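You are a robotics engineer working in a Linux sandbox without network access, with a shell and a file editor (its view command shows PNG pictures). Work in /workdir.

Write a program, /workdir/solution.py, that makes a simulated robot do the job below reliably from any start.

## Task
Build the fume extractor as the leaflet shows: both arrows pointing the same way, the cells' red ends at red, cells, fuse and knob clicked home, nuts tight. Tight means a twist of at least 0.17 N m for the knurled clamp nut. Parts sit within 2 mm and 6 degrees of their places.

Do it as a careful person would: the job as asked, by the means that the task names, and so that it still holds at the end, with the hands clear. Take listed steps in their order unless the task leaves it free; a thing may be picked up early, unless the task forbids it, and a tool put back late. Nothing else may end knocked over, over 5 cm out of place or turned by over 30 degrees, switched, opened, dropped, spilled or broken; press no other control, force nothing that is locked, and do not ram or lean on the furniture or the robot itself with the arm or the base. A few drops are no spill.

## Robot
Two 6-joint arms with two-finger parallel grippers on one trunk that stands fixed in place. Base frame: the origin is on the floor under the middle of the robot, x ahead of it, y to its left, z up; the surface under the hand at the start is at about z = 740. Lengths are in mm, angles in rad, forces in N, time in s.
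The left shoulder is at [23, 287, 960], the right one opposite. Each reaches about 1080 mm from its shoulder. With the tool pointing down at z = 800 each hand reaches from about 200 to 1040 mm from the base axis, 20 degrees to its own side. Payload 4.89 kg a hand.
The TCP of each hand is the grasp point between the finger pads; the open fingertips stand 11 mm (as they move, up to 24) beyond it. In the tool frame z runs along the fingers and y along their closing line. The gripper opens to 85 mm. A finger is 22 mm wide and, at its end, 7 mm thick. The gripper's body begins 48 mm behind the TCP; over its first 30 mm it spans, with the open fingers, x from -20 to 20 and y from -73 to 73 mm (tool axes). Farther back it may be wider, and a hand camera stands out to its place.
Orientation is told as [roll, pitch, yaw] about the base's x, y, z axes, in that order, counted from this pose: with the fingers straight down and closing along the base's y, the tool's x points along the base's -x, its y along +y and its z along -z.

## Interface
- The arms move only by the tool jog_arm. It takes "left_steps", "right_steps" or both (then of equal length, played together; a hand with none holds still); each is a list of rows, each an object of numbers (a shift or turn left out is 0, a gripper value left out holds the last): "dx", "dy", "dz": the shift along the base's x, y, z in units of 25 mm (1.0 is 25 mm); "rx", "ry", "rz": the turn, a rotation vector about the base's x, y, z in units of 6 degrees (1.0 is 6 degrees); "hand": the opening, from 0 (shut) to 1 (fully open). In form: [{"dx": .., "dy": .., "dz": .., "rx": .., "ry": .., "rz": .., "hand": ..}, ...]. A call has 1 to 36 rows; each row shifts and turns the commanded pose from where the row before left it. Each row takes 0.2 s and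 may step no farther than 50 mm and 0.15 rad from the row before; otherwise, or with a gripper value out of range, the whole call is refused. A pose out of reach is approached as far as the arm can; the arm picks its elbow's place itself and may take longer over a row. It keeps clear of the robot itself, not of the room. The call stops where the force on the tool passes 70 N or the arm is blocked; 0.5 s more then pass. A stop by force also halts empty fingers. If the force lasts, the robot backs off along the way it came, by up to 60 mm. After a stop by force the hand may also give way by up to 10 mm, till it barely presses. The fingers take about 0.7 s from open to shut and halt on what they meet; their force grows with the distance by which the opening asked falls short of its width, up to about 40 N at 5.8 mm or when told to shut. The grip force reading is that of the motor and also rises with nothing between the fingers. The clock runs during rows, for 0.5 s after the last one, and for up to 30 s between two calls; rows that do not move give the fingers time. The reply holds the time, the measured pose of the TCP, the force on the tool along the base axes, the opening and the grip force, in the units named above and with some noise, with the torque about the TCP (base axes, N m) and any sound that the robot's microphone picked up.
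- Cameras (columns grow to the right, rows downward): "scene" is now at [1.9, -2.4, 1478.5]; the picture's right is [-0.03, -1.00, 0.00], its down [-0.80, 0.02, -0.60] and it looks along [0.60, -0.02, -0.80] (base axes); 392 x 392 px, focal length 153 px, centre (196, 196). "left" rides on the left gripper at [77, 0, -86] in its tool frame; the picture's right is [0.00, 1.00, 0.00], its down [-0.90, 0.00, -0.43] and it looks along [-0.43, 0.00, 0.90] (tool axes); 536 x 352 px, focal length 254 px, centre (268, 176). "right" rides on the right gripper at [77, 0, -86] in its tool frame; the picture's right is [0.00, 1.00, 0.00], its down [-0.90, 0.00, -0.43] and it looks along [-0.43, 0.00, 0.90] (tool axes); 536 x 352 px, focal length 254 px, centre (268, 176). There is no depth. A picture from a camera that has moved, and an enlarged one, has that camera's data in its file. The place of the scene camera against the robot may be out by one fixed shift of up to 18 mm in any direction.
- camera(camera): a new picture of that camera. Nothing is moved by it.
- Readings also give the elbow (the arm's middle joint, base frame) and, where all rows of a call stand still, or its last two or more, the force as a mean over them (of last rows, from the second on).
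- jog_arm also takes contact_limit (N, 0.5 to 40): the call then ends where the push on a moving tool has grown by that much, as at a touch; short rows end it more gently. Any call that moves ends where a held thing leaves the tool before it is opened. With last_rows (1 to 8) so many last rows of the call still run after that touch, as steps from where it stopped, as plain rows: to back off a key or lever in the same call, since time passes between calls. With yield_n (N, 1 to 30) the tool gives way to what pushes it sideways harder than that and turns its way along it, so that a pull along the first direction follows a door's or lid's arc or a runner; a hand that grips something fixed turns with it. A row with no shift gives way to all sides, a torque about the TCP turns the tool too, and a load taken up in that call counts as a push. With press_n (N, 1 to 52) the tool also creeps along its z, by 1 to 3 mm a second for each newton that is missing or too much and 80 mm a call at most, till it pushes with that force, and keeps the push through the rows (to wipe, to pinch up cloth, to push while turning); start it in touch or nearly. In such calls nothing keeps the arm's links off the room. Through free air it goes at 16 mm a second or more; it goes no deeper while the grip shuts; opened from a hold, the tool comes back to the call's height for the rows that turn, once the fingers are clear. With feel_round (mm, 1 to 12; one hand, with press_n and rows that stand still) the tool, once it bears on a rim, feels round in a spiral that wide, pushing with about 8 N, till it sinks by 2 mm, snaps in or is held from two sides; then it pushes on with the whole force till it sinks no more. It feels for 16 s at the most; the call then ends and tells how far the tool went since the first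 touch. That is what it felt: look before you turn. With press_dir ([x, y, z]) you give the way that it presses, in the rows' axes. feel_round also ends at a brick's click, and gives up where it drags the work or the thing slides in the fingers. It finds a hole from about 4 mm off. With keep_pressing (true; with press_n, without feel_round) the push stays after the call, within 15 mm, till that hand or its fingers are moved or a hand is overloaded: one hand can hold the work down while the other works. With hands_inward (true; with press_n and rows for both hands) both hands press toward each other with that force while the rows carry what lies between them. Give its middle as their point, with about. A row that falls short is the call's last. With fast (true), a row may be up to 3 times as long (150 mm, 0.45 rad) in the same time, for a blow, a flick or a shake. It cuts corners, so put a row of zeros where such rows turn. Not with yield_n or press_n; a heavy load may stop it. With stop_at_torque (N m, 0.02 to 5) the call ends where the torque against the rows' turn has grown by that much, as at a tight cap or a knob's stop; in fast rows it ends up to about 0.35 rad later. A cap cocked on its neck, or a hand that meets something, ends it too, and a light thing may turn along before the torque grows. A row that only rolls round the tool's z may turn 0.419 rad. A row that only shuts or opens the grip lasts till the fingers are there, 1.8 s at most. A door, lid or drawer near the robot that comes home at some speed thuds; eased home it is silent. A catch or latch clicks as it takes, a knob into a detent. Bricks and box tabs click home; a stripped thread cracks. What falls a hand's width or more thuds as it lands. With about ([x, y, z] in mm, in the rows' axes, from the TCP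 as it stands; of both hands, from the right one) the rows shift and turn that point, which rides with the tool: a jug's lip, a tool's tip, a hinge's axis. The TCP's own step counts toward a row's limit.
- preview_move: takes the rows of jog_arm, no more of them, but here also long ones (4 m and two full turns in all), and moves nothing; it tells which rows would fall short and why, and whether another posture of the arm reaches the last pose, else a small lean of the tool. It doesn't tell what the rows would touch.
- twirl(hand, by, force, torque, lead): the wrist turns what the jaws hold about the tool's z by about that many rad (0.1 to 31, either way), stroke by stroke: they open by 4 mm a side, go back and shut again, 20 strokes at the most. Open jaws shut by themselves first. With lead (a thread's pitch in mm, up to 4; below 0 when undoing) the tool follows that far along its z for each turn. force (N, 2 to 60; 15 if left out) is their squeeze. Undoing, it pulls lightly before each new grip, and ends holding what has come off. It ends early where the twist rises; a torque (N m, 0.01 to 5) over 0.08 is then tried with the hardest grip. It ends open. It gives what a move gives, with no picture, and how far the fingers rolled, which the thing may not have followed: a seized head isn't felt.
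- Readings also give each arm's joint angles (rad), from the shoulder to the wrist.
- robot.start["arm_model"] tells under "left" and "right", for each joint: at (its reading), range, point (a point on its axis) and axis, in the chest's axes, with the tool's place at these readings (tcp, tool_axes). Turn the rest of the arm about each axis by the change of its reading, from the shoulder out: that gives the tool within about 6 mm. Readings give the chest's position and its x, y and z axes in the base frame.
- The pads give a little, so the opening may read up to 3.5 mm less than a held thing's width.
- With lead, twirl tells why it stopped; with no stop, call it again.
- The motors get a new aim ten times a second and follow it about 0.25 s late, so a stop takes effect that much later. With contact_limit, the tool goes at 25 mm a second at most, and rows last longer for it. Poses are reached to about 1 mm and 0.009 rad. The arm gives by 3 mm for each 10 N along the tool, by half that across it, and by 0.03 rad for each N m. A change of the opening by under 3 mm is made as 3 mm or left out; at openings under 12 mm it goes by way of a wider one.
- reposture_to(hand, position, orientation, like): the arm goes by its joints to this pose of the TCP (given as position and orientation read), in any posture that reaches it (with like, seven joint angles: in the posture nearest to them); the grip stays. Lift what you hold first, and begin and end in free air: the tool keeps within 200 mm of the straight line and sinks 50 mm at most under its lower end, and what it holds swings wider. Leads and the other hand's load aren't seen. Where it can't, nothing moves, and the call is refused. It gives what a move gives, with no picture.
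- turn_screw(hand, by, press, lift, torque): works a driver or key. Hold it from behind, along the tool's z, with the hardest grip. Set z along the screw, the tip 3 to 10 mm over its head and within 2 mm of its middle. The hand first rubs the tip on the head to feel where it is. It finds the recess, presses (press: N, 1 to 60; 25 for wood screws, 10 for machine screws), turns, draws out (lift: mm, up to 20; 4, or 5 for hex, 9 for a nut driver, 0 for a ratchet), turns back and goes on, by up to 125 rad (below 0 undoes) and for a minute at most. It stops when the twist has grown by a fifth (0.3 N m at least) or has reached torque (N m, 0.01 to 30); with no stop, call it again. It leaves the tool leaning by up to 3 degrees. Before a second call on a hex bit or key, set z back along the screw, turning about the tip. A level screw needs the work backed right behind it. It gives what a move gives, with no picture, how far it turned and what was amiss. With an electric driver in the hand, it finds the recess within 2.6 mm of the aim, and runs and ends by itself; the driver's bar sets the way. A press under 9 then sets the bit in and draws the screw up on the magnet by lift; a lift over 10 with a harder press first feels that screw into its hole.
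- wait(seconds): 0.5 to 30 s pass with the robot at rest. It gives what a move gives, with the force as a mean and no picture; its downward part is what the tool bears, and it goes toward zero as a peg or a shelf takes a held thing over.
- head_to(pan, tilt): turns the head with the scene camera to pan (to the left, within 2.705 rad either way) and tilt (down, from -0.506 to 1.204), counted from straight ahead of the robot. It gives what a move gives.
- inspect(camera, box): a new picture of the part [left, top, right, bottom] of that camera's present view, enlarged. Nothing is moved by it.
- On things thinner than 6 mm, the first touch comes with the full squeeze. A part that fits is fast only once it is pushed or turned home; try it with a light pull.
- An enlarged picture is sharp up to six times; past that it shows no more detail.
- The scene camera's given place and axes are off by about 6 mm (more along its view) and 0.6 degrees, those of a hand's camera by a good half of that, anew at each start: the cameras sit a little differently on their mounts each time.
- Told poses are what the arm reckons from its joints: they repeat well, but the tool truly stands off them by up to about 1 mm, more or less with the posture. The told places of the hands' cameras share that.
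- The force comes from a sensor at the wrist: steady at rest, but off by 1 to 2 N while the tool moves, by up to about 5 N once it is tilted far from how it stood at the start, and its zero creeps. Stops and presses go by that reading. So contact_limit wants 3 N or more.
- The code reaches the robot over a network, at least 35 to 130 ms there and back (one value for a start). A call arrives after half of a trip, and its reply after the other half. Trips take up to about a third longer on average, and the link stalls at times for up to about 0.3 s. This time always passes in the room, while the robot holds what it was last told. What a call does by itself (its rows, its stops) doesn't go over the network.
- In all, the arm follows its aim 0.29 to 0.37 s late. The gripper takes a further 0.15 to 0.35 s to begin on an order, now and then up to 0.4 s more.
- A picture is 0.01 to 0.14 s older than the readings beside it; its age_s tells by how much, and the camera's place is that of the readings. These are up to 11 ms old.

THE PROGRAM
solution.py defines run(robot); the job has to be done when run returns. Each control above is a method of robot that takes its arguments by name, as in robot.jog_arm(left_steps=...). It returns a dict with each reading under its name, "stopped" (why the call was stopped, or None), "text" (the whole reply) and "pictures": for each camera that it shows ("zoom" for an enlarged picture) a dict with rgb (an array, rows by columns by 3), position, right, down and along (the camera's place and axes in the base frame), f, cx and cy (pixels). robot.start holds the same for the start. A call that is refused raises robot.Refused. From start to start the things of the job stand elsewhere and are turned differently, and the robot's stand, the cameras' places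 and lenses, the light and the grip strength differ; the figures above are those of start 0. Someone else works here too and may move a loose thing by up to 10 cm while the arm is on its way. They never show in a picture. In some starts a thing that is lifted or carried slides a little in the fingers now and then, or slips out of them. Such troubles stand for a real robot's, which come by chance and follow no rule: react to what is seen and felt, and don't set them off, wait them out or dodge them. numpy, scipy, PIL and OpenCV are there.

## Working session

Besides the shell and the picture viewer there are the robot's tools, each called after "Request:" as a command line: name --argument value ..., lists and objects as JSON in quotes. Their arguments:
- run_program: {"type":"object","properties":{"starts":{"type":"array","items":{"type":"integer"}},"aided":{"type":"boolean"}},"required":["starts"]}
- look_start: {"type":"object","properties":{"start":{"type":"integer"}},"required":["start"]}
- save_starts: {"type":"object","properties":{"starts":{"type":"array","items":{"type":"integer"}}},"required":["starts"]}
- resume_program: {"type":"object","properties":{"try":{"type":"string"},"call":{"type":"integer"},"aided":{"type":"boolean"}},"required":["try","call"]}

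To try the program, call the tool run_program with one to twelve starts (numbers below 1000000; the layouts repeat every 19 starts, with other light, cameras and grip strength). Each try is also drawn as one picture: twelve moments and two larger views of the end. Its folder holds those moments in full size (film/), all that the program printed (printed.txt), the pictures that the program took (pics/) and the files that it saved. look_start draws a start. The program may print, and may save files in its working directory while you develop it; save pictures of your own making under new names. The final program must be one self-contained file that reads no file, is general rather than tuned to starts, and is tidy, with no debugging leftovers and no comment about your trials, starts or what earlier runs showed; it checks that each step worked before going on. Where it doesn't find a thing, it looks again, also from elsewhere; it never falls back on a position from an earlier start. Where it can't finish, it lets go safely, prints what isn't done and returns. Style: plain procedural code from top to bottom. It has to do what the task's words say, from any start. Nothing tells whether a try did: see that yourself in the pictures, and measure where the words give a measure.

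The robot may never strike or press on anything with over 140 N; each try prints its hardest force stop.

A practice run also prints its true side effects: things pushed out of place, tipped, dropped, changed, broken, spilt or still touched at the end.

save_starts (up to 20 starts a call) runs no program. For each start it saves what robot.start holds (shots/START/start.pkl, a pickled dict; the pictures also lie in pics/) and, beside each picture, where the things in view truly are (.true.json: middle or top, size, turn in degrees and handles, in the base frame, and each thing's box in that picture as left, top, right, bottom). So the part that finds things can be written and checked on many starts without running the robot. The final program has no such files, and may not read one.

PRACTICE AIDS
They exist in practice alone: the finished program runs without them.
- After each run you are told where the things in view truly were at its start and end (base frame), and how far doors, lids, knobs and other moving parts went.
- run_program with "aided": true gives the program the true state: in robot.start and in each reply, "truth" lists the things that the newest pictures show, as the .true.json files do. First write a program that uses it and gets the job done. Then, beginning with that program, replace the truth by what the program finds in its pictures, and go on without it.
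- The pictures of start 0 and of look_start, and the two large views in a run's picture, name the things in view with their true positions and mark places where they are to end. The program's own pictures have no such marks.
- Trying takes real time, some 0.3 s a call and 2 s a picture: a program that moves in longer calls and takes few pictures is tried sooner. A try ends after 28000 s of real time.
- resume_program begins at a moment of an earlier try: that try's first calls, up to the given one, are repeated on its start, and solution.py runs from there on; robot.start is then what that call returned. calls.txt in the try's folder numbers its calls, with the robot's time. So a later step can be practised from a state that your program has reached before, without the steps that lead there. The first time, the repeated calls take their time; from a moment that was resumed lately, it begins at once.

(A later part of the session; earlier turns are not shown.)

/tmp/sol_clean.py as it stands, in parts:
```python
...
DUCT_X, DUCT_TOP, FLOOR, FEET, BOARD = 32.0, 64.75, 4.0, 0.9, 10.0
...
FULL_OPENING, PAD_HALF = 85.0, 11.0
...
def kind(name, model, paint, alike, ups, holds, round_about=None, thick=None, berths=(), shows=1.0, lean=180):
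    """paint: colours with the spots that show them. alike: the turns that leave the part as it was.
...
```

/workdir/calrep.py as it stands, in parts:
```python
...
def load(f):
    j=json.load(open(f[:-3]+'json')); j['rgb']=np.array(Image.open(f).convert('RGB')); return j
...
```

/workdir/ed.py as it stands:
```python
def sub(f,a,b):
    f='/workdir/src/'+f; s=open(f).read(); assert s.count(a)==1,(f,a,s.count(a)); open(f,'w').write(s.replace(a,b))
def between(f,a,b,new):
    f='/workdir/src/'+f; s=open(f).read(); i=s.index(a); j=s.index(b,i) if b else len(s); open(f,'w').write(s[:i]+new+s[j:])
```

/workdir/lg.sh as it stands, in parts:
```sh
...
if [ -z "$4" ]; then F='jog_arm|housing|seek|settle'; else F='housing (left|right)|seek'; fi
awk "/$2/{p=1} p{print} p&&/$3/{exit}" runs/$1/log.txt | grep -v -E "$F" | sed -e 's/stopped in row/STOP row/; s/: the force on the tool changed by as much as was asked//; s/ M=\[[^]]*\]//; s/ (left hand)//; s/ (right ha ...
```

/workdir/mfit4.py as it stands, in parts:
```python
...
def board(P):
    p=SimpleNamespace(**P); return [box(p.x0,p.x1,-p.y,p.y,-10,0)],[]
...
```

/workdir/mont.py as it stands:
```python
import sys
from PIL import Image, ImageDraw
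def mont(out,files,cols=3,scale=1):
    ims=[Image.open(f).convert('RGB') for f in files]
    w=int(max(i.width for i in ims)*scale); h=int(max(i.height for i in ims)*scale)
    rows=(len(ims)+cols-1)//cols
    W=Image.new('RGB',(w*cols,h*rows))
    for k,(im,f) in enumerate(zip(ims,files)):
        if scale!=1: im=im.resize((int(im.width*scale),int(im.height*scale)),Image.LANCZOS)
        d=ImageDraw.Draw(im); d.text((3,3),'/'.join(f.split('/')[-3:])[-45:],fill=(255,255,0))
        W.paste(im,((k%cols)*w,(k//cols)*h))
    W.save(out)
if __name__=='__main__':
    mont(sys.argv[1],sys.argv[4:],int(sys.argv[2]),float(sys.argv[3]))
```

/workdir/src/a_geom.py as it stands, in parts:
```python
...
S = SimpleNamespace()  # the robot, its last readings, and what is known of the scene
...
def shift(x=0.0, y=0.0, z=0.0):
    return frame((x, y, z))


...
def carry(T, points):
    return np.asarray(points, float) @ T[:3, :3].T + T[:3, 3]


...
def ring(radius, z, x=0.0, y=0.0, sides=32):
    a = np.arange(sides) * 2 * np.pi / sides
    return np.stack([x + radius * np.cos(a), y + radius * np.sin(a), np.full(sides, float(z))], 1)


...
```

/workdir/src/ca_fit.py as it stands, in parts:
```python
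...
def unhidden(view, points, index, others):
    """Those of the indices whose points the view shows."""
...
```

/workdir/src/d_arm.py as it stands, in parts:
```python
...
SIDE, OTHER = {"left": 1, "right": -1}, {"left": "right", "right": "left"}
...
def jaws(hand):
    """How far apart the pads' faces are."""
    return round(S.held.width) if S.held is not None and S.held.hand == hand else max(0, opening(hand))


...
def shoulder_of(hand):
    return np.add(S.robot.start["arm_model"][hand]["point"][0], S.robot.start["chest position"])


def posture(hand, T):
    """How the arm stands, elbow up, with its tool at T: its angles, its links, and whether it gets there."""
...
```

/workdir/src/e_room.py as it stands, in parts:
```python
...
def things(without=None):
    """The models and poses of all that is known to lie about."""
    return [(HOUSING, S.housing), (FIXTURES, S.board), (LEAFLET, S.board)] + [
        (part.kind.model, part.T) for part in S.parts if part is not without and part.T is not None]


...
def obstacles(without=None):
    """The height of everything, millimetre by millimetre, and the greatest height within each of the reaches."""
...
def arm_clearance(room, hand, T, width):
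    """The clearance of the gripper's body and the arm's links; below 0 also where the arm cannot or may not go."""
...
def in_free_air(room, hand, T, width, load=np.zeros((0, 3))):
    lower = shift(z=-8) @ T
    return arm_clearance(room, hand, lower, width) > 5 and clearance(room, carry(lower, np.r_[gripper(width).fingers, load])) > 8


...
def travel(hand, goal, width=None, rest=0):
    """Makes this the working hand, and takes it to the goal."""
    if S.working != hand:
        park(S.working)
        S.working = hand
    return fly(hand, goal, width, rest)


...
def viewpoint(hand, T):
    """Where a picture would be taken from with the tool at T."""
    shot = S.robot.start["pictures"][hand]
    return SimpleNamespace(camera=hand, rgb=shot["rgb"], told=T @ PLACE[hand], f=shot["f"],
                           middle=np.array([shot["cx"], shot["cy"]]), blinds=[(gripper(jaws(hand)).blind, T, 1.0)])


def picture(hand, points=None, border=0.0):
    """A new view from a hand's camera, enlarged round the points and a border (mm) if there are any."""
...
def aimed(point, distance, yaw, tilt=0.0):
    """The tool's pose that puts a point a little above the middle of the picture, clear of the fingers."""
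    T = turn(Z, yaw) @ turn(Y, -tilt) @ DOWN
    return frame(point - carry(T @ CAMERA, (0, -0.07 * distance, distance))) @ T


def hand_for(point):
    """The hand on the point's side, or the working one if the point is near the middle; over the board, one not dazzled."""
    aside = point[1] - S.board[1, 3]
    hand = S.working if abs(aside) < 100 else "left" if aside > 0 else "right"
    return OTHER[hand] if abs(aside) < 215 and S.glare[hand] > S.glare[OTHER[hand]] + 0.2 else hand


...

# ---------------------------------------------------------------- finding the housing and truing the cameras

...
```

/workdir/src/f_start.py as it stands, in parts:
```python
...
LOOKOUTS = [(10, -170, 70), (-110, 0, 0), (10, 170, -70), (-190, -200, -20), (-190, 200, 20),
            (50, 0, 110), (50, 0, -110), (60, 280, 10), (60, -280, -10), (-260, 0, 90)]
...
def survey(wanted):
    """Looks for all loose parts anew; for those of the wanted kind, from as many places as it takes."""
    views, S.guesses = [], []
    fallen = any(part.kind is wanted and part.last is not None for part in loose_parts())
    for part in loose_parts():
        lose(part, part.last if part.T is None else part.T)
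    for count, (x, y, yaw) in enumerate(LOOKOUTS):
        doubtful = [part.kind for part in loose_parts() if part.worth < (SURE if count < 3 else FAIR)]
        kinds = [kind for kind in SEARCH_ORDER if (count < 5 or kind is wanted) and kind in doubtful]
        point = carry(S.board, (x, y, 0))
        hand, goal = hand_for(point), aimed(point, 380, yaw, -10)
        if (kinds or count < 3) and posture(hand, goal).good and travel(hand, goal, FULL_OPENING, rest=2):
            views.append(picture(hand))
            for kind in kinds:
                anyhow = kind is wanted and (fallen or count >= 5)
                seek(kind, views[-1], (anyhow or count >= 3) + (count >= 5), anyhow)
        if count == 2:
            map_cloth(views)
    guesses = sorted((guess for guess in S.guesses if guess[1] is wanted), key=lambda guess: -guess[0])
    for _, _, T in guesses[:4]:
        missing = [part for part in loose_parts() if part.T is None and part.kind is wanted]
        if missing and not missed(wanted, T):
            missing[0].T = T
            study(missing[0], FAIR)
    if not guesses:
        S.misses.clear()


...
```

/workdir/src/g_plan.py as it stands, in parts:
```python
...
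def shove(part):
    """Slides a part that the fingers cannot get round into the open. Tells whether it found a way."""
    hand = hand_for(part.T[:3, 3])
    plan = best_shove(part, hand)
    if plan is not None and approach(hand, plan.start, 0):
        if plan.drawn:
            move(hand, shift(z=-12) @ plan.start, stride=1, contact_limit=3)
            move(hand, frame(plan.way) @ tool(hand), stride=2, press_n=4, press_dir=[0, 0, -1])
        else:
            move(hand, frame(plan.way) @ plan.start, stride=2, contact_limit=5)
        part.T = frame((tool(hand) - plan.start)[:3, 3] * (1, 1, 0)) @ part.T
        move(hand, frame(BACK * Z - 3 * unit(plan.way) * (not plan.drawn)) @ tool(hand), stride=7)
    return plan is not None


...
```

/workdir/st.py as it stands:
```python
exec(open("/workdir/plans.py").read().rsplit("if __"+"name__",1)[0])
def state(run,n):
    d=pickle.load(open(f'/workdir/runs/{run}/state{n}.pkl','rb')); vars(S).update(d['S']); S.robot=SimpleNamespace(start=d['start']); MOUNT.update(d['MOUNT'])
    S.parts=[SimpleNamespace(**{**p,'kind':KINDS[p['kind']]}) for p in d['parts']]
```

```bash
cd /workdir; grep -n -E "jog_arm|seek|>> survey|<< survey" runs/037_start94/log.txt | sed -n '14,62p' | cut -c1-150; ls runs/037_start94/pics | grep -E "(left|right).png" | head -12 | tr '\n' ' '; python3 mont.py /tmp/m.jpg 3 0.9 $(ls runs/037_start94/pics/*_{left,right}.png | sort | sed -n '5,7p') runs/037_start94/o082*.jpg runs/037_start94/o049*.jpg runs/037_start94/o081*.jpg
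```

```text
25:[  47.2 c29]    jog_arm 7  r p=[   5.9 -184.2  274. ] o=[ 0.  10.2 70. ] F=[-0.3, 0.1, -0.3] M=[-0.02, 0.0, -0.01] w=85.1 g=0.0 
26:[  47.2 c31] seek cell w 0.87 sup 0.92 col 0.89 n 163 at [ -77.85 -159.54   10.65] up [ 0.22 -0.02  0.97] o001_s_cell.jpg
27:[  47.2 c32] seek cell w 0.82 sup 0.88 col 0.88 n 169 at [ -37.52 -159.93   12.56] up [-0.   -0.02  1.  ] o002_s_cell.jpg
28:[  47.2 c33] seek cover w 0.08 sup 0.09 col 0.75 n 486 at [  76.55 -170.56   21.3 ] up [-0.19  0.02  0.98] 
29:[  47.2 c34] seek cover w 0.94 sup 0.77 col 1.00 n 463 at [  68.89 -187.03   21.36] up [ 0.01 -0.    1.  ] o003_s_cover.jpg
30:[  47.2 c35] seek fan w 0.83 sup 0.92 col 0.98 n 372 at [119.78  -7.18  30.13] up [-0.  0.  1.] o004_s_fan.jpg
31:[  47.2 c36] seek knob w 0.46 sup 0.80 col 0.45 n 196 at [-190.35  -96.29   -1.62] up [ 0.06 -0.07  1.  ] o005_s_knob.jpg
32:[  47.2 c37] seek nut w 0.95 sup 0.95 col 1.00 n 155 at [-161.07 -219.08   -0.83] up [ 0.13 -0.01  0.99] o006_s_nut.jpg
33:[  47.2 c38] seek nut w 0.99 sup 0.99 col 1.00 n 159 at [-201.52 -147.99   -1.44] up [-0.  0.  1.] o007_s_nut.jpg
34:[  59.1 c39]    jog_arm 11  r p=[-124.5    0.4  274.4] o=[ 0.   9.9 -0.3] F=[0.1, -0.3, 0.6] M=[0.03, -0.01, -0.01] w=85.1 g=0.1 
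35:[  59.1 c41] seek carbon filter w 0.85 sup 0.88 col 0.95 n 226 at [-123.61  160.09   29.99] up [ 0. -0.  1.] o008_s_carbon_filter.jpg
36:[  59.1 c42] seek knob w 0.58 sup 0.78 col 0.67 n 92 at [-190.53  -96.41   -0.12] up [-0.   -0.29 -0.96] o009_s_knob.jpg
37:[  59.1 c43] seek fuse w 0.99 sup 0.99 col 1.00 n 96 at [-120.97  -40.33   11.96] up [ 0.32 -0.09  0.94] o010_s_fuse.jpg
38:[  59.1 c44] seek wire guard w 0.81 sup 0.81 col 1.00 n 373 at [-79.62 160.1   30.  ] up [ 0. -0.  1.] o011_s_wire_guard.jpg
39:[  64.4 c45]    jog_arm 7  r p=[-204.  -194.3  274. ] o=[ -0.2  10.2 -19.7] F=[-0.7, -0.7, 0.1] M=[0.08, -0.09, -0.02] w=85.1 g=0.0 
40:[  64.4 c47] seek pleated filter w 0.30 sup 0.35 col 0.85 n 394 at [-70.91   7.16  32.81] up [ 0.03  1.   -0.  ] 
41:[  64.4 c48] seek pleated filter w 0.23 sup 0.34 col 0.67 n 372 at [-64.08  20.77  24.8 ] up [0.   0.99 0.13] 
42:[  64.4 c49] seek pleated filter w 0.36 sup 0.38 col 0.95 n 355 at [ -35.6  -193.83   35.67] up [-0.13 -0.01  0.99] o012_s_pleated_filter.jpg
43:[  64.4 c50] seek pleated filter w 0.21 sup 0.36 col 0.57 n 255 at [31.46 72.49 34.74] up [-0. -0.  1.] 
44:[  64.4 c51] seek pleated filter w 0.25 sup 0.32 col 0.80 n 376 at [-129.82 -187.15   10.05] up [-0.04  0.99 -0.1 ] 
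45:[  64.4 c52] seek wire guard w 0.18 sup 0.26 col 0.67 n 410 at [-71.72 -34.18  30.66] up [ 0.01  0.99 -0.16] 
46:[  64.4 c53] seek wire guard w 0.12 sup 0.29 col 0.40 n 438 at [-52.53  53.8   41.74] up [0.01 0.02 1.  ] 
47:[  64.4 c54] seek wire guard w 0.40 sup 0.41 col 0.97 n 403 at [ -24.54 -188.6    31.18] up [-0.15  0.02  0.99] o013_s_wire_guard.jpg
48:[  64.4 c55] seek wire guard w 0.20 sup 0.30 col 0.90 n 347 at [ 2.33 96.02 52.08] up [-0.03  0.01  1.  ] 
49:[  64.4 c56] seek wire guard w 0.31 sup 0.33 col 0.95 n 438 at [-123.37 -186.48    6.49] up [-0.15  0.99 -0.02] o014_s_wire_guard.jpg
50:[  64.4 c56] << survey None
52:[  79.3 c57]    jog_arm 11  r p=[ 91.3  -7.8 135.6] o=[  0.  -15.1  -0.1] F=[-0.6, -0.7, 1.3] M=[0.13, -0.05, 0.05] w=85.1 g=0.0 
53:[  83.0 c59]    jog_arm 14  r p=[119.7 -35.4 135.4] o=[  0.  -15.   89.8] F=[0.3, -0.3, 1.1] M=[0.01, -0.02, 0.01] w=85.1 g=0.0 
60:[  89.4 c61]    jog_arm 14  r p=[-160.5 -399.9  402. ] o=[  0.1 -35.   67.9] F=[0.3, -0.7, 1.3] M=[0.04, 0.0, 0.06] w=85.1 g=0.0 
61:[  92.9 c62]    jog_arm 13  l p=[119.6  -7.4 124.7] o=[ -0.5  -0.1 -98.1] F=[-0.1, 0.0, -0.4] M=[-0.01, 0.02, 0.0] w=37.3 g=0.0 
62:[  95.6 c63]    jog_arm 10 {'contact_limit': 10} l p=[120.8  -6.5  88.8] o=[  0.1  -0.1 -98.1] F=[-0.2, 0.2, 0.3] M=[-0.03, -0.01, 0.0] w=37.3 g=0.
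64:[  96.7 c65]    jog_arm 1  l p=[119.3  -7.3  83.8] o=[  0.1  -0.1 -98.1] F=[-0.2, 0.2, 0.2] M=[-0.02, 0.01, -0.02] w=37.3 g=0.2 
65:[  98.8 c66]    jog_arm 7 {'contact_limit': 6} l p=[120.   -7.2  69. ] o=[  0.3   0.3 -97.7] F=[-0.2, 0.4, 0.1] M=[-0.05, -0.01, 0.0] w=37.3 g=0.1 
66:[ 100.2 c67]    jog_arm 1  l p=[120.   -7.2  69.2] o=[  0.3   0.3 -97.7] F=[-0.3, 0.3, 0.5] M=[-0.04, -0.04, -0.01] w=25.1 g=33.7 
69:[ 101.7 c68]    jog_arm 4  l p=[120.1  -7.3  90.9] o=[  0.3   0.3 -97.7] F=[-0.6, 0.4, -1.0] M=[-0.06, -0.07, -0.01] w=25.1 g=33.7 
72:[ 103.2 c69]    jog_arm 3  l p=[120.3  -7.2 165.5] o=[  0.3   0.3 -97.7] F=[0.0, 0.6, -1.1] M=[-0.08, 0.0, -0.02] w=25.1 g=33.9 
73:[ 106.6 c70]    jog_arm 13  l p=[ 32.2 -35.9 166.1] o=[0.1 0.1 0.1] F=[0.0, 0.2, -0.5] M=[-0.04, 0.03, -0.01] w=25.1 g=33.6 
74:[ 107.9 c71]    jog_arm 3  l p=[ 31.7 -35.8 151.3] o=[0.1 0.1 0.6] F=[-0.5, 0.0, -0.1] M=[0.01, -0.05, 0.0] w=25.1 g=33.7 
81:[ 109.7 c75]    jog_arm 1  l p=[ 32.9 -35.8 142. ] o=[0.7 0.2 0.1] F=[0.1, 0.0, -0.2] M=[0.01, 0.03, 0.0] w=25.1 g=33.4 
82:[ 111.2 c76]    jog_arm 4  l p=[ 32.6 -35.7 139. ] o=[0.1 0.2 0.1] F=[-0.4, 0.1, -0.4] M=[-0.01, -0.03, -0.02] w=25.1 g=33.9 
88:[ 113.0 c80]    jog_arm 1  l p=[ 32.8 -34.9 141.5] o=[0.7 0.2 0.6] F=[-0.2, 0.1, -0.6] M=[-0.02, -0.01, -0.02] w=25.1 g=33.8 
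89:[ 114.5 c81]    jog_arm 4  l p=[ 31.7 -36.  137.7] o=[0.2 0.7 0.1] F=[-0.1, 0.3, -0.3] M=[-0.05, 0.0, 0.0] w=25.1 g=33.9 
95:[ 116.3 c85]    jog_arm 1  l p=[ 32.7 -36.  142.6] o=[0.7 0.1 0.1] F=[-0.4, 0.3, -0.7] M=[-0.04, -0.04, -0.02] w=25.1 g=34.1 
96:[ 118.0 c86]    jog_arm 5  l p=[ 32.8 -36.  138.8] o=[0.7 0.2 0.1] F=[0.2, 0.1, -0.1] M=[-0.02, 0.05, -0.02] w=24.8 g=34.4 
104:[ 121.5 c90]    jog_arm 10 {'contact_limit': 4} l p=[ 32.4 -36.2 129.1] o=[0.7 0.2 0.1] F=[-0.6, 0.3, -0.1] M=[-0.06, -0.06, -0.01] w=24.8 g=33.6 
105:[ 124.9 c91]    jog_arm 13 {'contact_limit': 8} l p=[ 32.4 -36.1  77.2] o=[0.7 0.2 0.1] F=[-0.1, 0.4, -0.2] M=[-0.06, 0.02, 0.01] w=24.8 g=33.6 
106:[ 127.1 c92]    jog_arm 6 {'contact_limit': 4} l p=[ 32.5 -36.   74.1] o=[0.6 0.2 0.1] F=[0.4, -0.1, 1.0] M=[0.0, 0.11, 0.02] w=24.8 g=33.6 stoppe
108:[ 128.4 c93]    jog_arm 1  l p=[ 32.5 -36.   74. ] o=[0.6 0.2 0.1] F=[0.0, -0.1, 0.6] M=[0.03, 0.04, 0.01] w=37.0 g=0.0 
109:[ 129.8 c94]    jog_arm 3  l p=[ 32.5 -35.9  88.1] o=[0.6 0.2 0.1] F=[-0.4, 0.3, -0.3] M=[-0.05, -0.04, -0.01] w=37.3 g=0.1 
000_left.png 000_right.png 003_left.png 004_right.png 037_right.png 049_right.png 056_right.png 124_right.png 138_right.png 151_right.png 164_right.png 207_right.png 
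```

View /tmp/m.jpg

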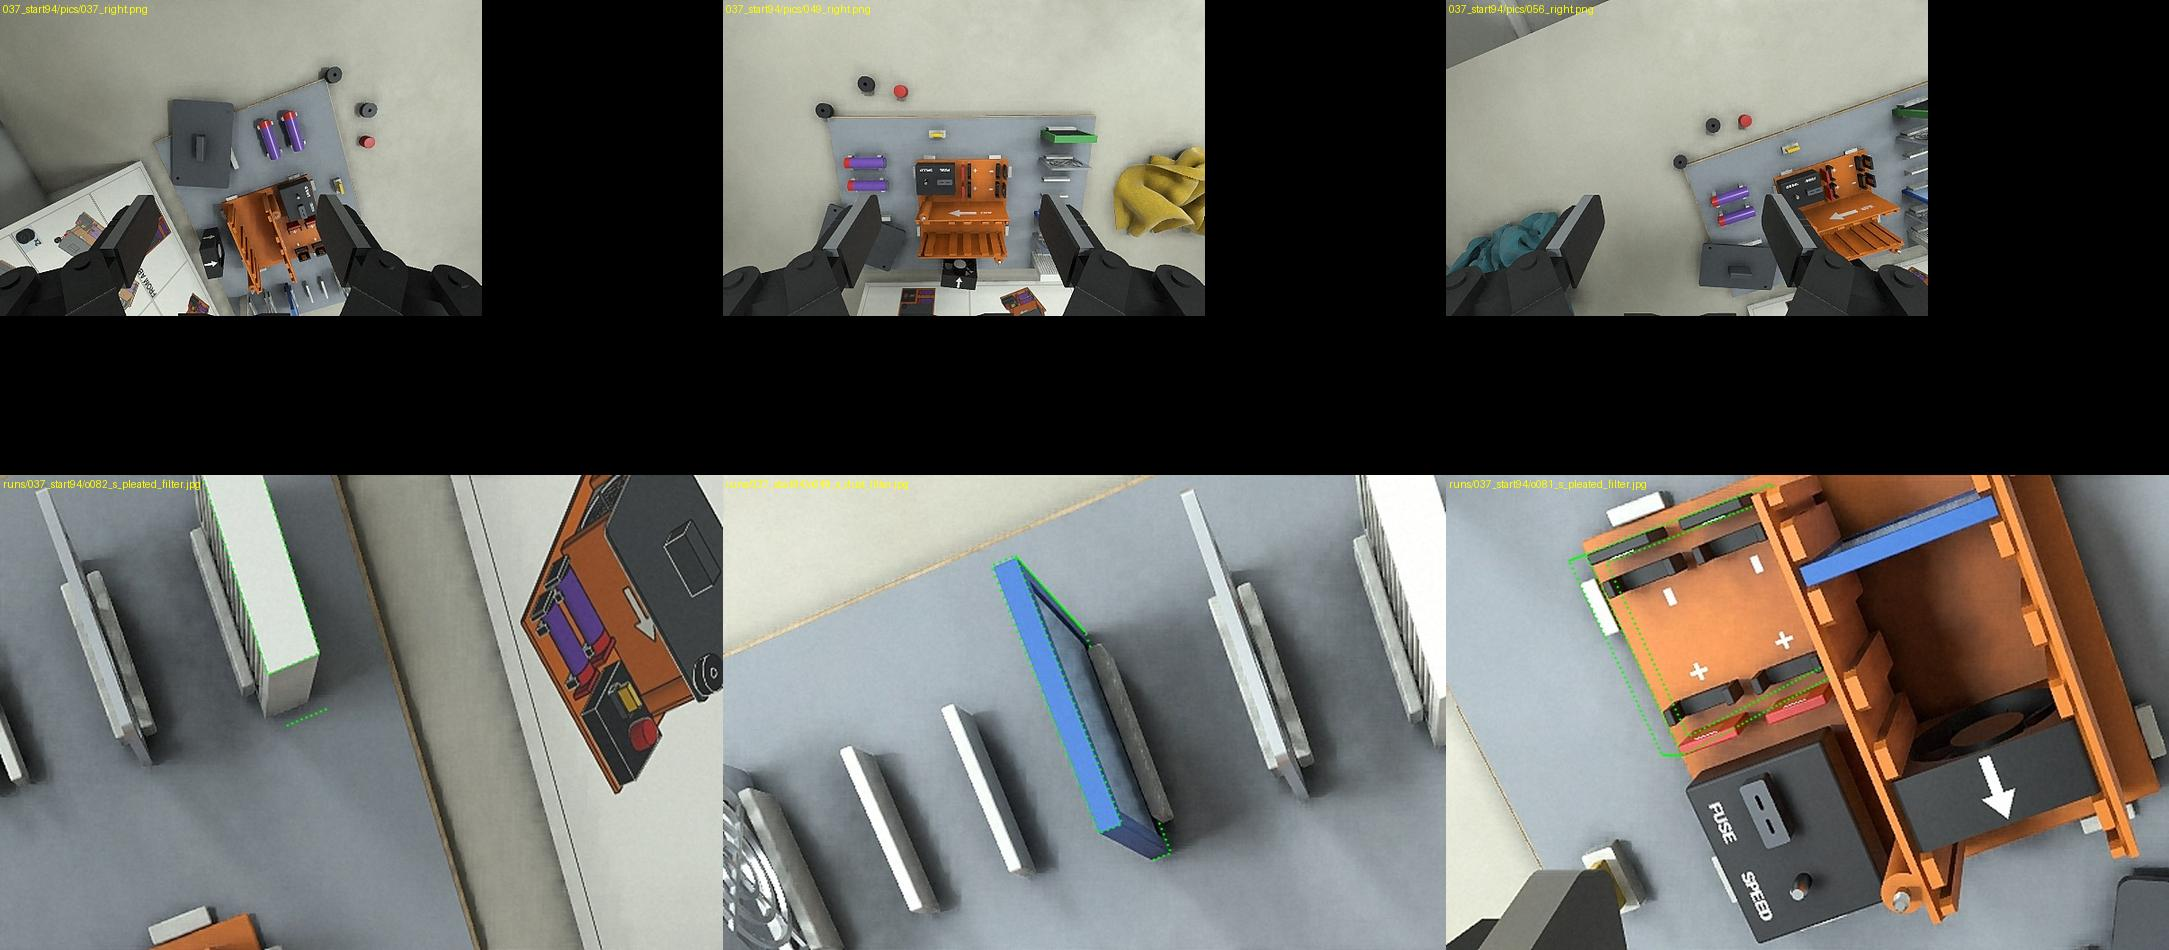

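```bash
cd /workdir; cat > /tmp/t.py <<'E'
exec(open('/workdir/st.py').read())
state('037_start94',1)
print(S.gain,S.glare,S.board[:3,3])
for x,y,yaw in LOOKOUTS:
    p=carry(S.board,(x,y,0)); g=aimed(p,380,yaw,-10)
    print((x,y,yaw),[(h,posture(h,g).good,round(posture(h,g).span),posture(h,g).angles.round(2)) for h in SIDE])
E
python3 /tmp/t.py; for s in 93 95 96 97 98 99 100 101 102; do python3 -c "
import pickle;d=pickle.load(open('runs/037_start$s/state1.pkl','rb'));print($s,d['S']['glare'],{k:v.mean().round(2) for k,v in d['S']['gain'].items()})" 2>&1 | tail -1; done; python3 mont.py /tmp/m.jpg 2 1 runs/037_start94/pics/000_left.png runs/037_start94/pics/003_left.png runs/037_start94/pics/029_zoom.png runs/037_start94/o054*.jpg
```

```text
{'left': array([0.75, 0.75, 0.75]), 'right': array([1.08, 1.07, 1.17])} {'left': np.float64(0.5280410447761194), 'right': np.float64(9.328358208955224e-06)} [723.12  95.48 750.44]
(10, -170, 70) [('left', np.True_, 778, array([-0.44, -0.02, -0.17,  1.66])), ('right', np.True_, 736, array([ 0.32,  0.11, -0.14,  0.89]))]
(-110, 0, 0) [('left', np.True_, 638, array([-0.31,  0.17, -0.05,  0.3 ])), ('right', np.True_, 738, array([ 0.55,  0.15,  0.09, -0.55]))]
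(10, 170, -70) [('left', np.True_, 670, array([-0.07,  0.07,  0.16, -1.15])), ('right', np.False_, 892, array([ 0.63, -0.05,  0.17, -1.85]))]
(-190, -200, -20) [('left', np.True_, 697, array([-0.64,  0.17, -0.05,  0.28])), ('right', np.True_, 567, array([ 0.32,  0.14,  0.11, -0.66]))]
(-190, 200, 20) [('left', np.True_, 508, array([ 0.04,  0.17, -0.05,  0.31])), ('right', np.False_, 834, array([ 0.82,  0.16,  0.08, -0.46]))]
(50, 0, 110) [('left', np.True_, 717, array([-0.23, -0.1 , -0.15,  2.15])), ('right', np.False_, 836, array([ 0.5 ,  0.03, -0.17,  1.41]))]
(50, 0, -110) [('left', np.True_, 739, array([-0.29, -0.01,  0.17, -1.63])), ('right', np.True_, 803, array([ 0.45, -0.13,  0.12, -2.38]))]
(60, 280, 10) [('left', np.True_, 716, array([ 0.13,  0.17, -0.01,  0.05])), ('right', np.False_, 1040, array([ 0.7 ,  0.15,  0.09, -0.51]))]
(60, -280, -10) [('left', np.False_, 916, array([-0.54,  0.16, -0.06,  0.36])), ('right', np.True_, 747, array([ 0.13,  0.17,  0.05, -0.3 ]))]
(-260, 0, 90) [('left', np.True_, 485, array([-0.37, -0.06, -0.16,  1.94])), ('right', np.True_, 645, array([ 0.73,  0.12, -0.13,  0.83]))]
93 {'left': np.float64(0.0), 'right': np.float64(0.0002425373134328358)} {'left': np.float64(1.35), 'right': np.float64(1.32)}
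95 {'left': np.float64(0.0003171641791044776), 'right': np.float64(0.0013992537313432835)} {'left': np.float64(1.03), 'right': np.float64(1.24)}
96 {'left': np.float64(0.0), 'right': np.float64(0.0)} {'left': np.float64(1.16), 'right': np.float64(1.31)}
97 {'left': np.float64(0.0006156716417910448), 'right': np.float64(0.0017817164179104478)} {'left': np.float64(1.02), 'right': np.float64(1.26)}
98 {'left': np.float64(0.0), 'right': np.float64(0.0)} {'left': np.float64(1.14), 'right': np.float64(1.53)}
99 {'left': np.float64(0.0), 'right': np.float64(0.0)} {'left': np.float64(1.16), 'right': np.float64(1.05)}
100 {'left': np.float64(0.0004664179104477612), 'right': np.float64(0.0011007462686567163)} {'left': np.float64(1.18), 'right': np.float64(1.19)}
101 {'left': np.float64(0.0038339552238805972), 'right': np.float64(0.002667910447761194)} {'left': np.float64(1.13), 'right': np.float64(1.31)}
102 {'left': np.float64(0.0), 'right': np.float64(0.0)} {'left': np.float64(1.24), 'right': np.float64(1.33)}
```

View /tmp/m.jpg

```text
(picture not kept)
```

```bash
cd /workdir; cat > /tmp/e.py <<'E'
exec(open('/workdir/ed.py').read())
between('e_room.py','def hand_for(point):','# ---------------------------------------------------------------- finding the housing','''def hands_for(point):
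    """Both hands, the better first: that on the point's side, or the working one if the point is near the middle.
    One whose camera is dazzled gives way where the other has the point in easy reach."""
    aside = point[1] - S.board[1, 3]
    hand = S.working if abs(aside) < 100 else "left" if aside > 0 else "right"
    easy = abs(aside) < 215 and np.linalg.norm((point - shoulder_of(OTHER[hand]))[:2]) < 760
    return [hand, OTHER[hand]][::-1 if easy and S.glare[hand] > S.glare[OTHER[hand]] + 0.3 else 1]


def outlooks(hand, room, spots, size, others, used):
    """The poses from which a hand can look at the spots round a part, from a yaw not used yet, each with its cost."""
    options = []
    for yaw, tilt, distance in itertools.product(range(-150, 151, 30), (0, 15), (150 + size, 210 + size)):
        T = aimed(spots[:-1].mean(0), distance, yaw, tilt)
        if all(abs(yaw - other) >= 60 for other in used) and in_free_air(room, hand, T, jaws(hand)):
            shown = len(unhidden(viewpoint(hand, T), spots, np.arange(len(spots)), others))
            swing = abs(abs(yaw - used[-1]) - 90) if used else abs(yaw)
            options.append(SimpleNamespace(cost=swing - 30 * shown + distance - tilt, hand=hand, yaw=yaw, T=T))
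    return options


def look_at(part):
    """Two close views of the part's place, from well apart directions."""
    point, size = carry(part.T, part.kind.middle), part.kind.size
    hands, room, others, views, used = hands_for(point), obstacles(), things(part), [], []
    spots = point + 0.3 * size * np.r_[ring(1, 0, sides=6), [Z]]
    for _ in range(2):
        options = outlooks(hands[0], room, spots, size, others, used) or outlooks(hands[1], room, spots, size, others, used)
        if not options:
            break
        best = min(options, key=lambda option: option.cost)
        used.append(best.yaw)
        travel(best.hand, best.T, rest=2)
        views.append(picture(best.hand, spots, 0.45 * size + 8))
    return views


''')
sub('g_plan.py','hand = hand_for(part.T[:3, 3])','hand = hands_for(part.T[:3, 3])[0]')
sub('f_start.py','''        hand, goal = hand_for(point), aimed(point, 380, yaw, -10)
        if (kinds or count < 3) and posture(hand, goal).good and travel(hand, goal, FULL_OPENING, rest=2):
            views.append(picture(hand))
''','''        goal = aimed(point, 380, yaw, -10)
        hands = [hand for hand in hands_for(point) if posture(hand, goal).good and SIDE[hand] * y > -215]
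        if (kinds or count < 3) and hands and travel(hands[0], goal, FULL_OPENING, rest=2):
            views.append(picture(hands[0]))
''')
E
python3 /tmp/e.py; python3 build.py; cat > /tmp/t.py <<'E'
exec(open('/workdir/st.py').read())
state('037_start94',1); S.parts=[]; S.cloth*=0
B=S.board.copy()
for bx,by in itertools.product((623,773),(-105,95)):
    S.board=B.copy(); S.board[:2,3]=bx,by; S.housing=S.board@shift(z=FEET); room=obstacles()
    print(bx,by,[''.join(h[0].upper() if arm_clearance(room,h,g,85)>0 else h[0] if posture(h,g).good and SIDE[h]*y>-215 else '-' for h in SIDE) for x,y,yaw in LOOKOUTS for g in [aimed(carry(S.board,(x,y,0)),380,yaw,-10)]])
E
python3 /tmp/t.py; head -c 1500 plans.py
```

```text
1823 lines
623 -105 ['-R', 'LR', 'LR', 'LR', 'LR', 'LR', 'LR', 'L-', '-R', 'LR']
623 95 ['LR', 'LR', 'L-', 'LR', 'LR', 'LR', 'LR', 'L-', '-R', 'LR']
773 -105 ['-R', 'LR', 'L-', '-R', 'LR', '-R', '-R', 'L-', '-R', 'LR']
773 95 ['-R', 'LR', 'L-', 'LR', 'L-', 'L-', 'L-', 'L-', '-R', 'LR']
"""offline: follow the planner from surveyed poses"""
exec(open('/workdir/bench.py').read().split("if __name__")[0])
def first_plan(part,job):
    holds = [way for way in job.kind.holds if job.kind is not NUT or coaxial(way.G)]
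    kind=job.kind; T=levelled(kind,part.T)
    p=best_plan(part,variants(kind,T),variants(kind,S.housing@job.seat),job.shorts,holds)
    if p: return 'direct',p,None
    for spare, up in itertools.product((False, True), kind.ups):
        poses, holds = ([T], spare_holds(kind, T)) if spare else (variants(kind, T), kind.holds)
        p = best_plan(part, poses, resting_poses(part, up), range(3), holds)
        if p: return ('spare' if spare else 'over'),p,up
    return 'NONE',None,None
def follow(part,job):
    out=[]
    for _ in range(5):
        t=time.time(); how,p,up=first_plan(part,job)
        out.append(how+(f'({p.hand[0]},{p.cost:.0f},{time.time()-t:.0f}s)' if p else ''))
        if how=='NONE':
            t=time.time(); a,b=best_shove(part,'right')
            if a is not None: part.T=frame((b-a)[:3,3])@part.T; out[-1]=f'shove{(b-a)[:2,3].round().tolist()}({time.time()-t:.0f}s)'; continue
        if how in('direct','NONE'): break
        near=part.T[:3,3]; part.T=None; room=obstacles()
        for u in job.kind.ups:
            r=best_reach(room,p.hand,resting_poses(part,u),p.way,range(0,12,2))
            if r.cost<np.inf: break
        part.T=r.P; out[-1]+=f'→{np.round(carry(inv(S.board)@r.P,job.kind.middle)[:2]).astype(int).tolist()}{np.
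```

```bash
cd /workdir; f(){ grep -v -E "housing (left|right)|seek|caught" runs/$1/log.txt | grep -B$3 -A$4 -E "$2" | sed -e 's/stopped in row/STOP row/; s/: the force on the tool changed by as much as was asked//; s/ M=\[[^]]*\]//; s/ (left hand)//; s/ (right hand)//; s/contact_limit/cl/; s/, .press_dir.: \[0, 0, -1\]//' | cut -c1-170; }; echo 93; f 037_start93 "<< put_in False" 8 8; echo 99; f 037_start99 "<< (put_in|take) False" 7 3;  echo 102; f 037_start102 "<< (put_in|take) False" 7 3; echo 84;  f 035_start84 "<< (put_in|take) False" 7 3 | head -12
```

```text
93
[ 905.2 c644] settle cover w 1.05 sup 0.87 col 0.97 n 295 moved [-0.17 -0.36 -0.09 -0.05  0.04 -0.  ] o207_cover.jpg
[ 906.2 c645]    jog_arm 1  r p=[  54.4 -219.6   47.4] o=[  0.1  10.5 -76.7] F=[-0.5, -0.7, 0.2] w=24.0 g=0.1 
[ 908.3 c646]    jog_arm 7 {'cl': 6} r p=[  53.6 -217.3   33.6] o=[ -0.2  10.7 -77.1] F=[-0.1, -0.5, 0.0] w=24.0 g=0.1 
[ 909.8 c647]    jog_arm 1  r p=[  53.6 -216.5   33.8] o=[ -0.2  10.7 -77.1] F=[-0.3, -0.8, 0.3] w=12.0 g=27.6 
[ 911.3 c648]    jog_arm 4  r p=[  53.3 -216.2   55.2] o=[ -0.2  10.6 -77.1] F=[0.1, -1.2, -1.1] w=12.0 g=27.7 
[ 911.3 c648] << take True
[ 911.3 c648] >> put_in cover
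[ 912.8 c649]    jog_arm 2  r p=[  53.5 -216.7  115.9] o=[ -0.2  10.6 -77.1] F=[-0.8, -0.7, -0.8] w=0.0 g=23.1 STOP row 2: the held thing left the tool
[ 912.8 c649] << put_in False
[ 912.8 c649] >> put_down cover
[ 913.7 c650]    jog_arm 1  r p=[  53.6 -216.7  115.9] o=[ -0.2  10.7 -77.1] F=[-0.8, -1.0, -0.4] w=0.0 g=23.0 
[ 915.1 c651]    jog_arm 1  r p=[  53.6 -216.7  115.9] o=[ -0.2  10.7 -77.1] F=[-0.8, -0.9, -0.5] w=12.0 g=0.0 
[ 916.2 c652]    jog_arm 2  r p=[  54.5 -219.8  129.7] o=[ -0.2  10.7 -77.1] F=[-1.1, -1.4, -0.3] w=12.0 g=0.0 
[ 916.2 c652] << put_down None
[ 916.2 c652] >> study cover
[ 919.8 c653]    jog_arm 13  r p=[ -26.  -212.4  189.2] o=[ -0.1 -15.1   0.1] F=[-0.5, -0.3, -0.2] w=12.0 g=0.0 
[ 923.5 c655]    jog_arm 14  r p=[  53.4 -135.3  189.7] o=[  0.1 -15.  -90.2] F=[0.1, -1.9, -1.0] w=12.0 g=0.1 
99
[ 325.2 c234]    jog_arm 1  l p=[ 66.2 159.9  69. ] o=[ -0.3  -0.2 -90.3] F=[0.4, -0.8, 0.4] w=2.8 g=29.8 
[ 326.7 c235]    jog_arm 4  l p=[ 66.  159.9  90.9] o=[ -0.2  -0.2 -90.3] F=[-0.4, 0.3, -0.1] w=2.0 g=28.1 
[ 326.7 c235] << take True
[ 326.7 c235] >> put_in wire guard
[ 328.3 c236]    jog_arm 3  l p=[ 66.2 160.  166. ] o=[ -0.2  -0.2 -90.3] F=[0.0, 0.1, -0.9] w=2.0 g=28.5 
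[ 331.4 c237]    jog_arm 12  l p=[ 32.2 -63.  165.7] o=[ 0.  -0.1 -0.2] F=[-0.5, -0.2, 0.2] w=0.0 g=27.5 
[ 332.1 c238]    jog_arm 3  l p=[ 33.2 -62.9 158.5] o=[ 0.  -0.1  0.3] F=[-0.1, 0.5, 0.1] w=0.0 g=28.3 STOP row 1: the held thing left the tool
[ 332.1 c238] << put_in False
[ 332.1 c238] >> put_down wire guard
[ 333.1 c239]    jog_arm 1  l p=[ 33.2 -62.9 158.5] o=[ 0.  -0.1  0.3] F=[0.2, 0.7, 0.2] w=0.0 g=28.3 
[ 334.7 c240]    jog_arm 1  l p=[ 33.2 -62.9 158.5] o=[ 0.  -0.1  0.3] F=[0.5, 0.6, 0.2] w=12.0 g=0.0 
--
[ 361.8 c249] << study True
[ 361.8 c249] plan wire guard 0.2s cost 39.2 left hold 1/6 take 7.1 short 0 wide 15
[ 361.8 c249] >> take wire guard
[ 365.5 c250]    jog_arm 1  l p=[ 37.7 -90.1 169.3] o=[  0.  -15.   89.7] F=[0.0, 0.1, -0.3] w=12.0 g=0.2 
[ 368.4 c251]    jog_arm 11  l p=[ 56.1 -52.5 189.9] o=[ 2.2 15.3 13.3] F=[0.5, -0.2, -0.3] w=14.8 g=0.1 
[ 371.0 c252]    jog_arm 9 {'cl': 10} l p=[ 55.8 -53.2 155. ] o=[ 2.  15.5 13. ] F=[1.4, -0.1, 0.6] w=14.8 g=0.2 
[ 371.0 c253] settle wire guard w 0.22 sup 0.27 col 0.82 n 166 moved [ 0.06  0.08 -0.01 -0.11  0.01 -0.28] o084_wire_guard.jpg
[ 371.0 c253] << take False
[ 371.0 c253] >> study wire guard
[ 372.4 c254]    jog_arm 1  l p=[ 55.  -53.5 170.2] o=[ 1.9 15.4 13. ] F=[0.1, -0.2, -0.3] w=14.8 g=0.0 
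[ 374.5 c255]    jog_arm 7  l p=[ 11.  -55.  204.7] o=[ -0.1 -15.   -0.1] F=[-0.3, -0.5, 0.2] w=14.8 g=0.0 
102
[ 188.8 c140] hold True change in tool [-0.27  0.11  7.03 -0.   -0.26 -0.  ]
[ 188.8 c140] << line_up True
[ 188.8 c140] >> sink 
[ 191.0 c141]    jog_arm 2 {'cl': 4} l p=[ 33.1  45.1 141.4] o=[ 0.1  1.2 -0.2] F=[-0.1, 0.5, 0.1] w=3.6 g=21.9 
[ 194.3 c142]    jog_arm 13 {'cl': 8} l p=[32.9 45.  90.1] o=[ 0.1  1.3 -0.2] F=[-0.2, 0.5, 0.1] w=3.1 g=21.9 
[ 196.2 c143]    jog_arm 6 {'cl': 4} l p=[33.2 45.5 88. ] o=[ 0.1  1.2 -0.2] F=[-0.6, 0.4, 2.0] w=0.0 g=17.4 STOP row 6
[ 196.2 c143] << sink 1.1890608820526722
[ 196.2 c143] << put_in False
[ 196.2 c143] >> put_down dust filter
[ 197.1 c144]    jog_arm 1  l p=[33.3 44.6 88.1] o=[ 0.1  1.2 -0.2] F=[-0.2, 0.8, 0.8] w=0.0 g=17.4 
[ 199.1 c145]    jog_arm 1  l p=[33.3 44.5 88.1] o=[ 0.1  1.2 -0.2] F=[-0.1, 0.3, -0.2] w=12.0 g=0.1 
--
[ 473.5 c337]    jog_arm 1  r p=[ -37.5 -159.1   45.3] o=[ 0.3 -0.1 90.4] F=[0.3, -0.4, 0.9] w=30.5 g=0.0 
[ 475.7 c338]    jog_arm 7 {'cl': 6} r p=[ -38.1 -159.1   32. ] o=[ 0.8  0.  90.4] F=[0.7, -0.6, 1.1] w=30.5 g=0.1 
[ 477.2 c339]    jog_arm 1  r p=[ -38.1 -159.1   31.9] o=[ 0.8  0.  90.4] F=[0.7, -0.6, 1.1] w=18.0 g=26.6 
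[ 478.7 c340]    jog_arm 4  r p=[ -37.7 -158.9   54.3] o=[ 0.8  0.  90.4] F=[0.3, -0.9, -0.7] w=18.0 g=26.9 
[ 478.7 c340] << take True
[ 478.7 c340] >> put_in cell
[ 480.3 c341]    jog_arm 2  r p=[ -37.6 -159.1  114. ] o=[ 0.8  0.  90.4] F=[0.4, -0.3, -0.1] w=0.0 g=19.9 STOP row 2: the held thing left the tool
[ 480.3 c341] << put_in False
[ 480.3 c341] >> put_down cell
[ 481.3 c342]    jog_arm 1  r p=[ -37.5 -159.1  114. ] o=[ 0.8  0.  90.4] F=[0.4, -0.3, 0.0] w=0.0 g=19.7 
[ 482.9 c343]    jog_arm 1  r p=[ -37.5 -159.1  114. ] o=[ 0.8  0.  90.4] F=[0.4, -0.3, 0.0] w=12.0 g=0.0 
84
[ 317.2 c243]    jog_arm 1  r p=[ 66.8 159.7  82.7] o=[-0.3 -0.1 89.9] F=[-0.3, 0.0, -0.2] w=14.7 g=0.0 
[ 319.3 c244]    jog_arm 7 {'cl': 6} r p=[ 66.  160.3  67.8] o=[-0.3 -0.1 89.9] F=[0.1, -0.3, 0.0] w=14.7 g=0.1 
[ 320.7 c245]    jog_arm 1  r p=[ 66.  160.4  67.8] o=[-0.2  0.4 89.9] F=[-0.2, 0.3, -0.1] w=2.8 g=31.8 
[ 322.1 c246]    jog_arm 4  r p=[ 65.8 160.5  89.8] o=[-0.2  0.4 89.9] F=[0.2, -0.3, -0.5] w=2.8 g=31.6 
[ 322.1 c246] << take True
[ 322.1 c246] >> put_in wire guard
[ 323.5 c247]    jog_arm 3  r p=[ 65.7 160.6 164.4] o=[-0.2  0.4 89.9] F=[0.2, -0.2, -0.7] w=0.0 g=29.7 STOP row 3: the held thing left the tool
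[ 323.5 c247] << put_in False
[ 323.5 c247] >> put_down wire guard
[ 324.4 c248]    jog_arm 1  r p=[ 65.7 160.6 164.5] o=[-0.2  0.4 89.9] F=[0.1, 0.0, -0.5] w=0.0 g=29.6 
[ 325.6 c249]    jog_arm 1  r p=[ 65.7 160.6 164.5] o=[-0.2  0.4 89.9] F=[0.3, -0.1, -0.6] w=11.9 g=0.0 
--
```

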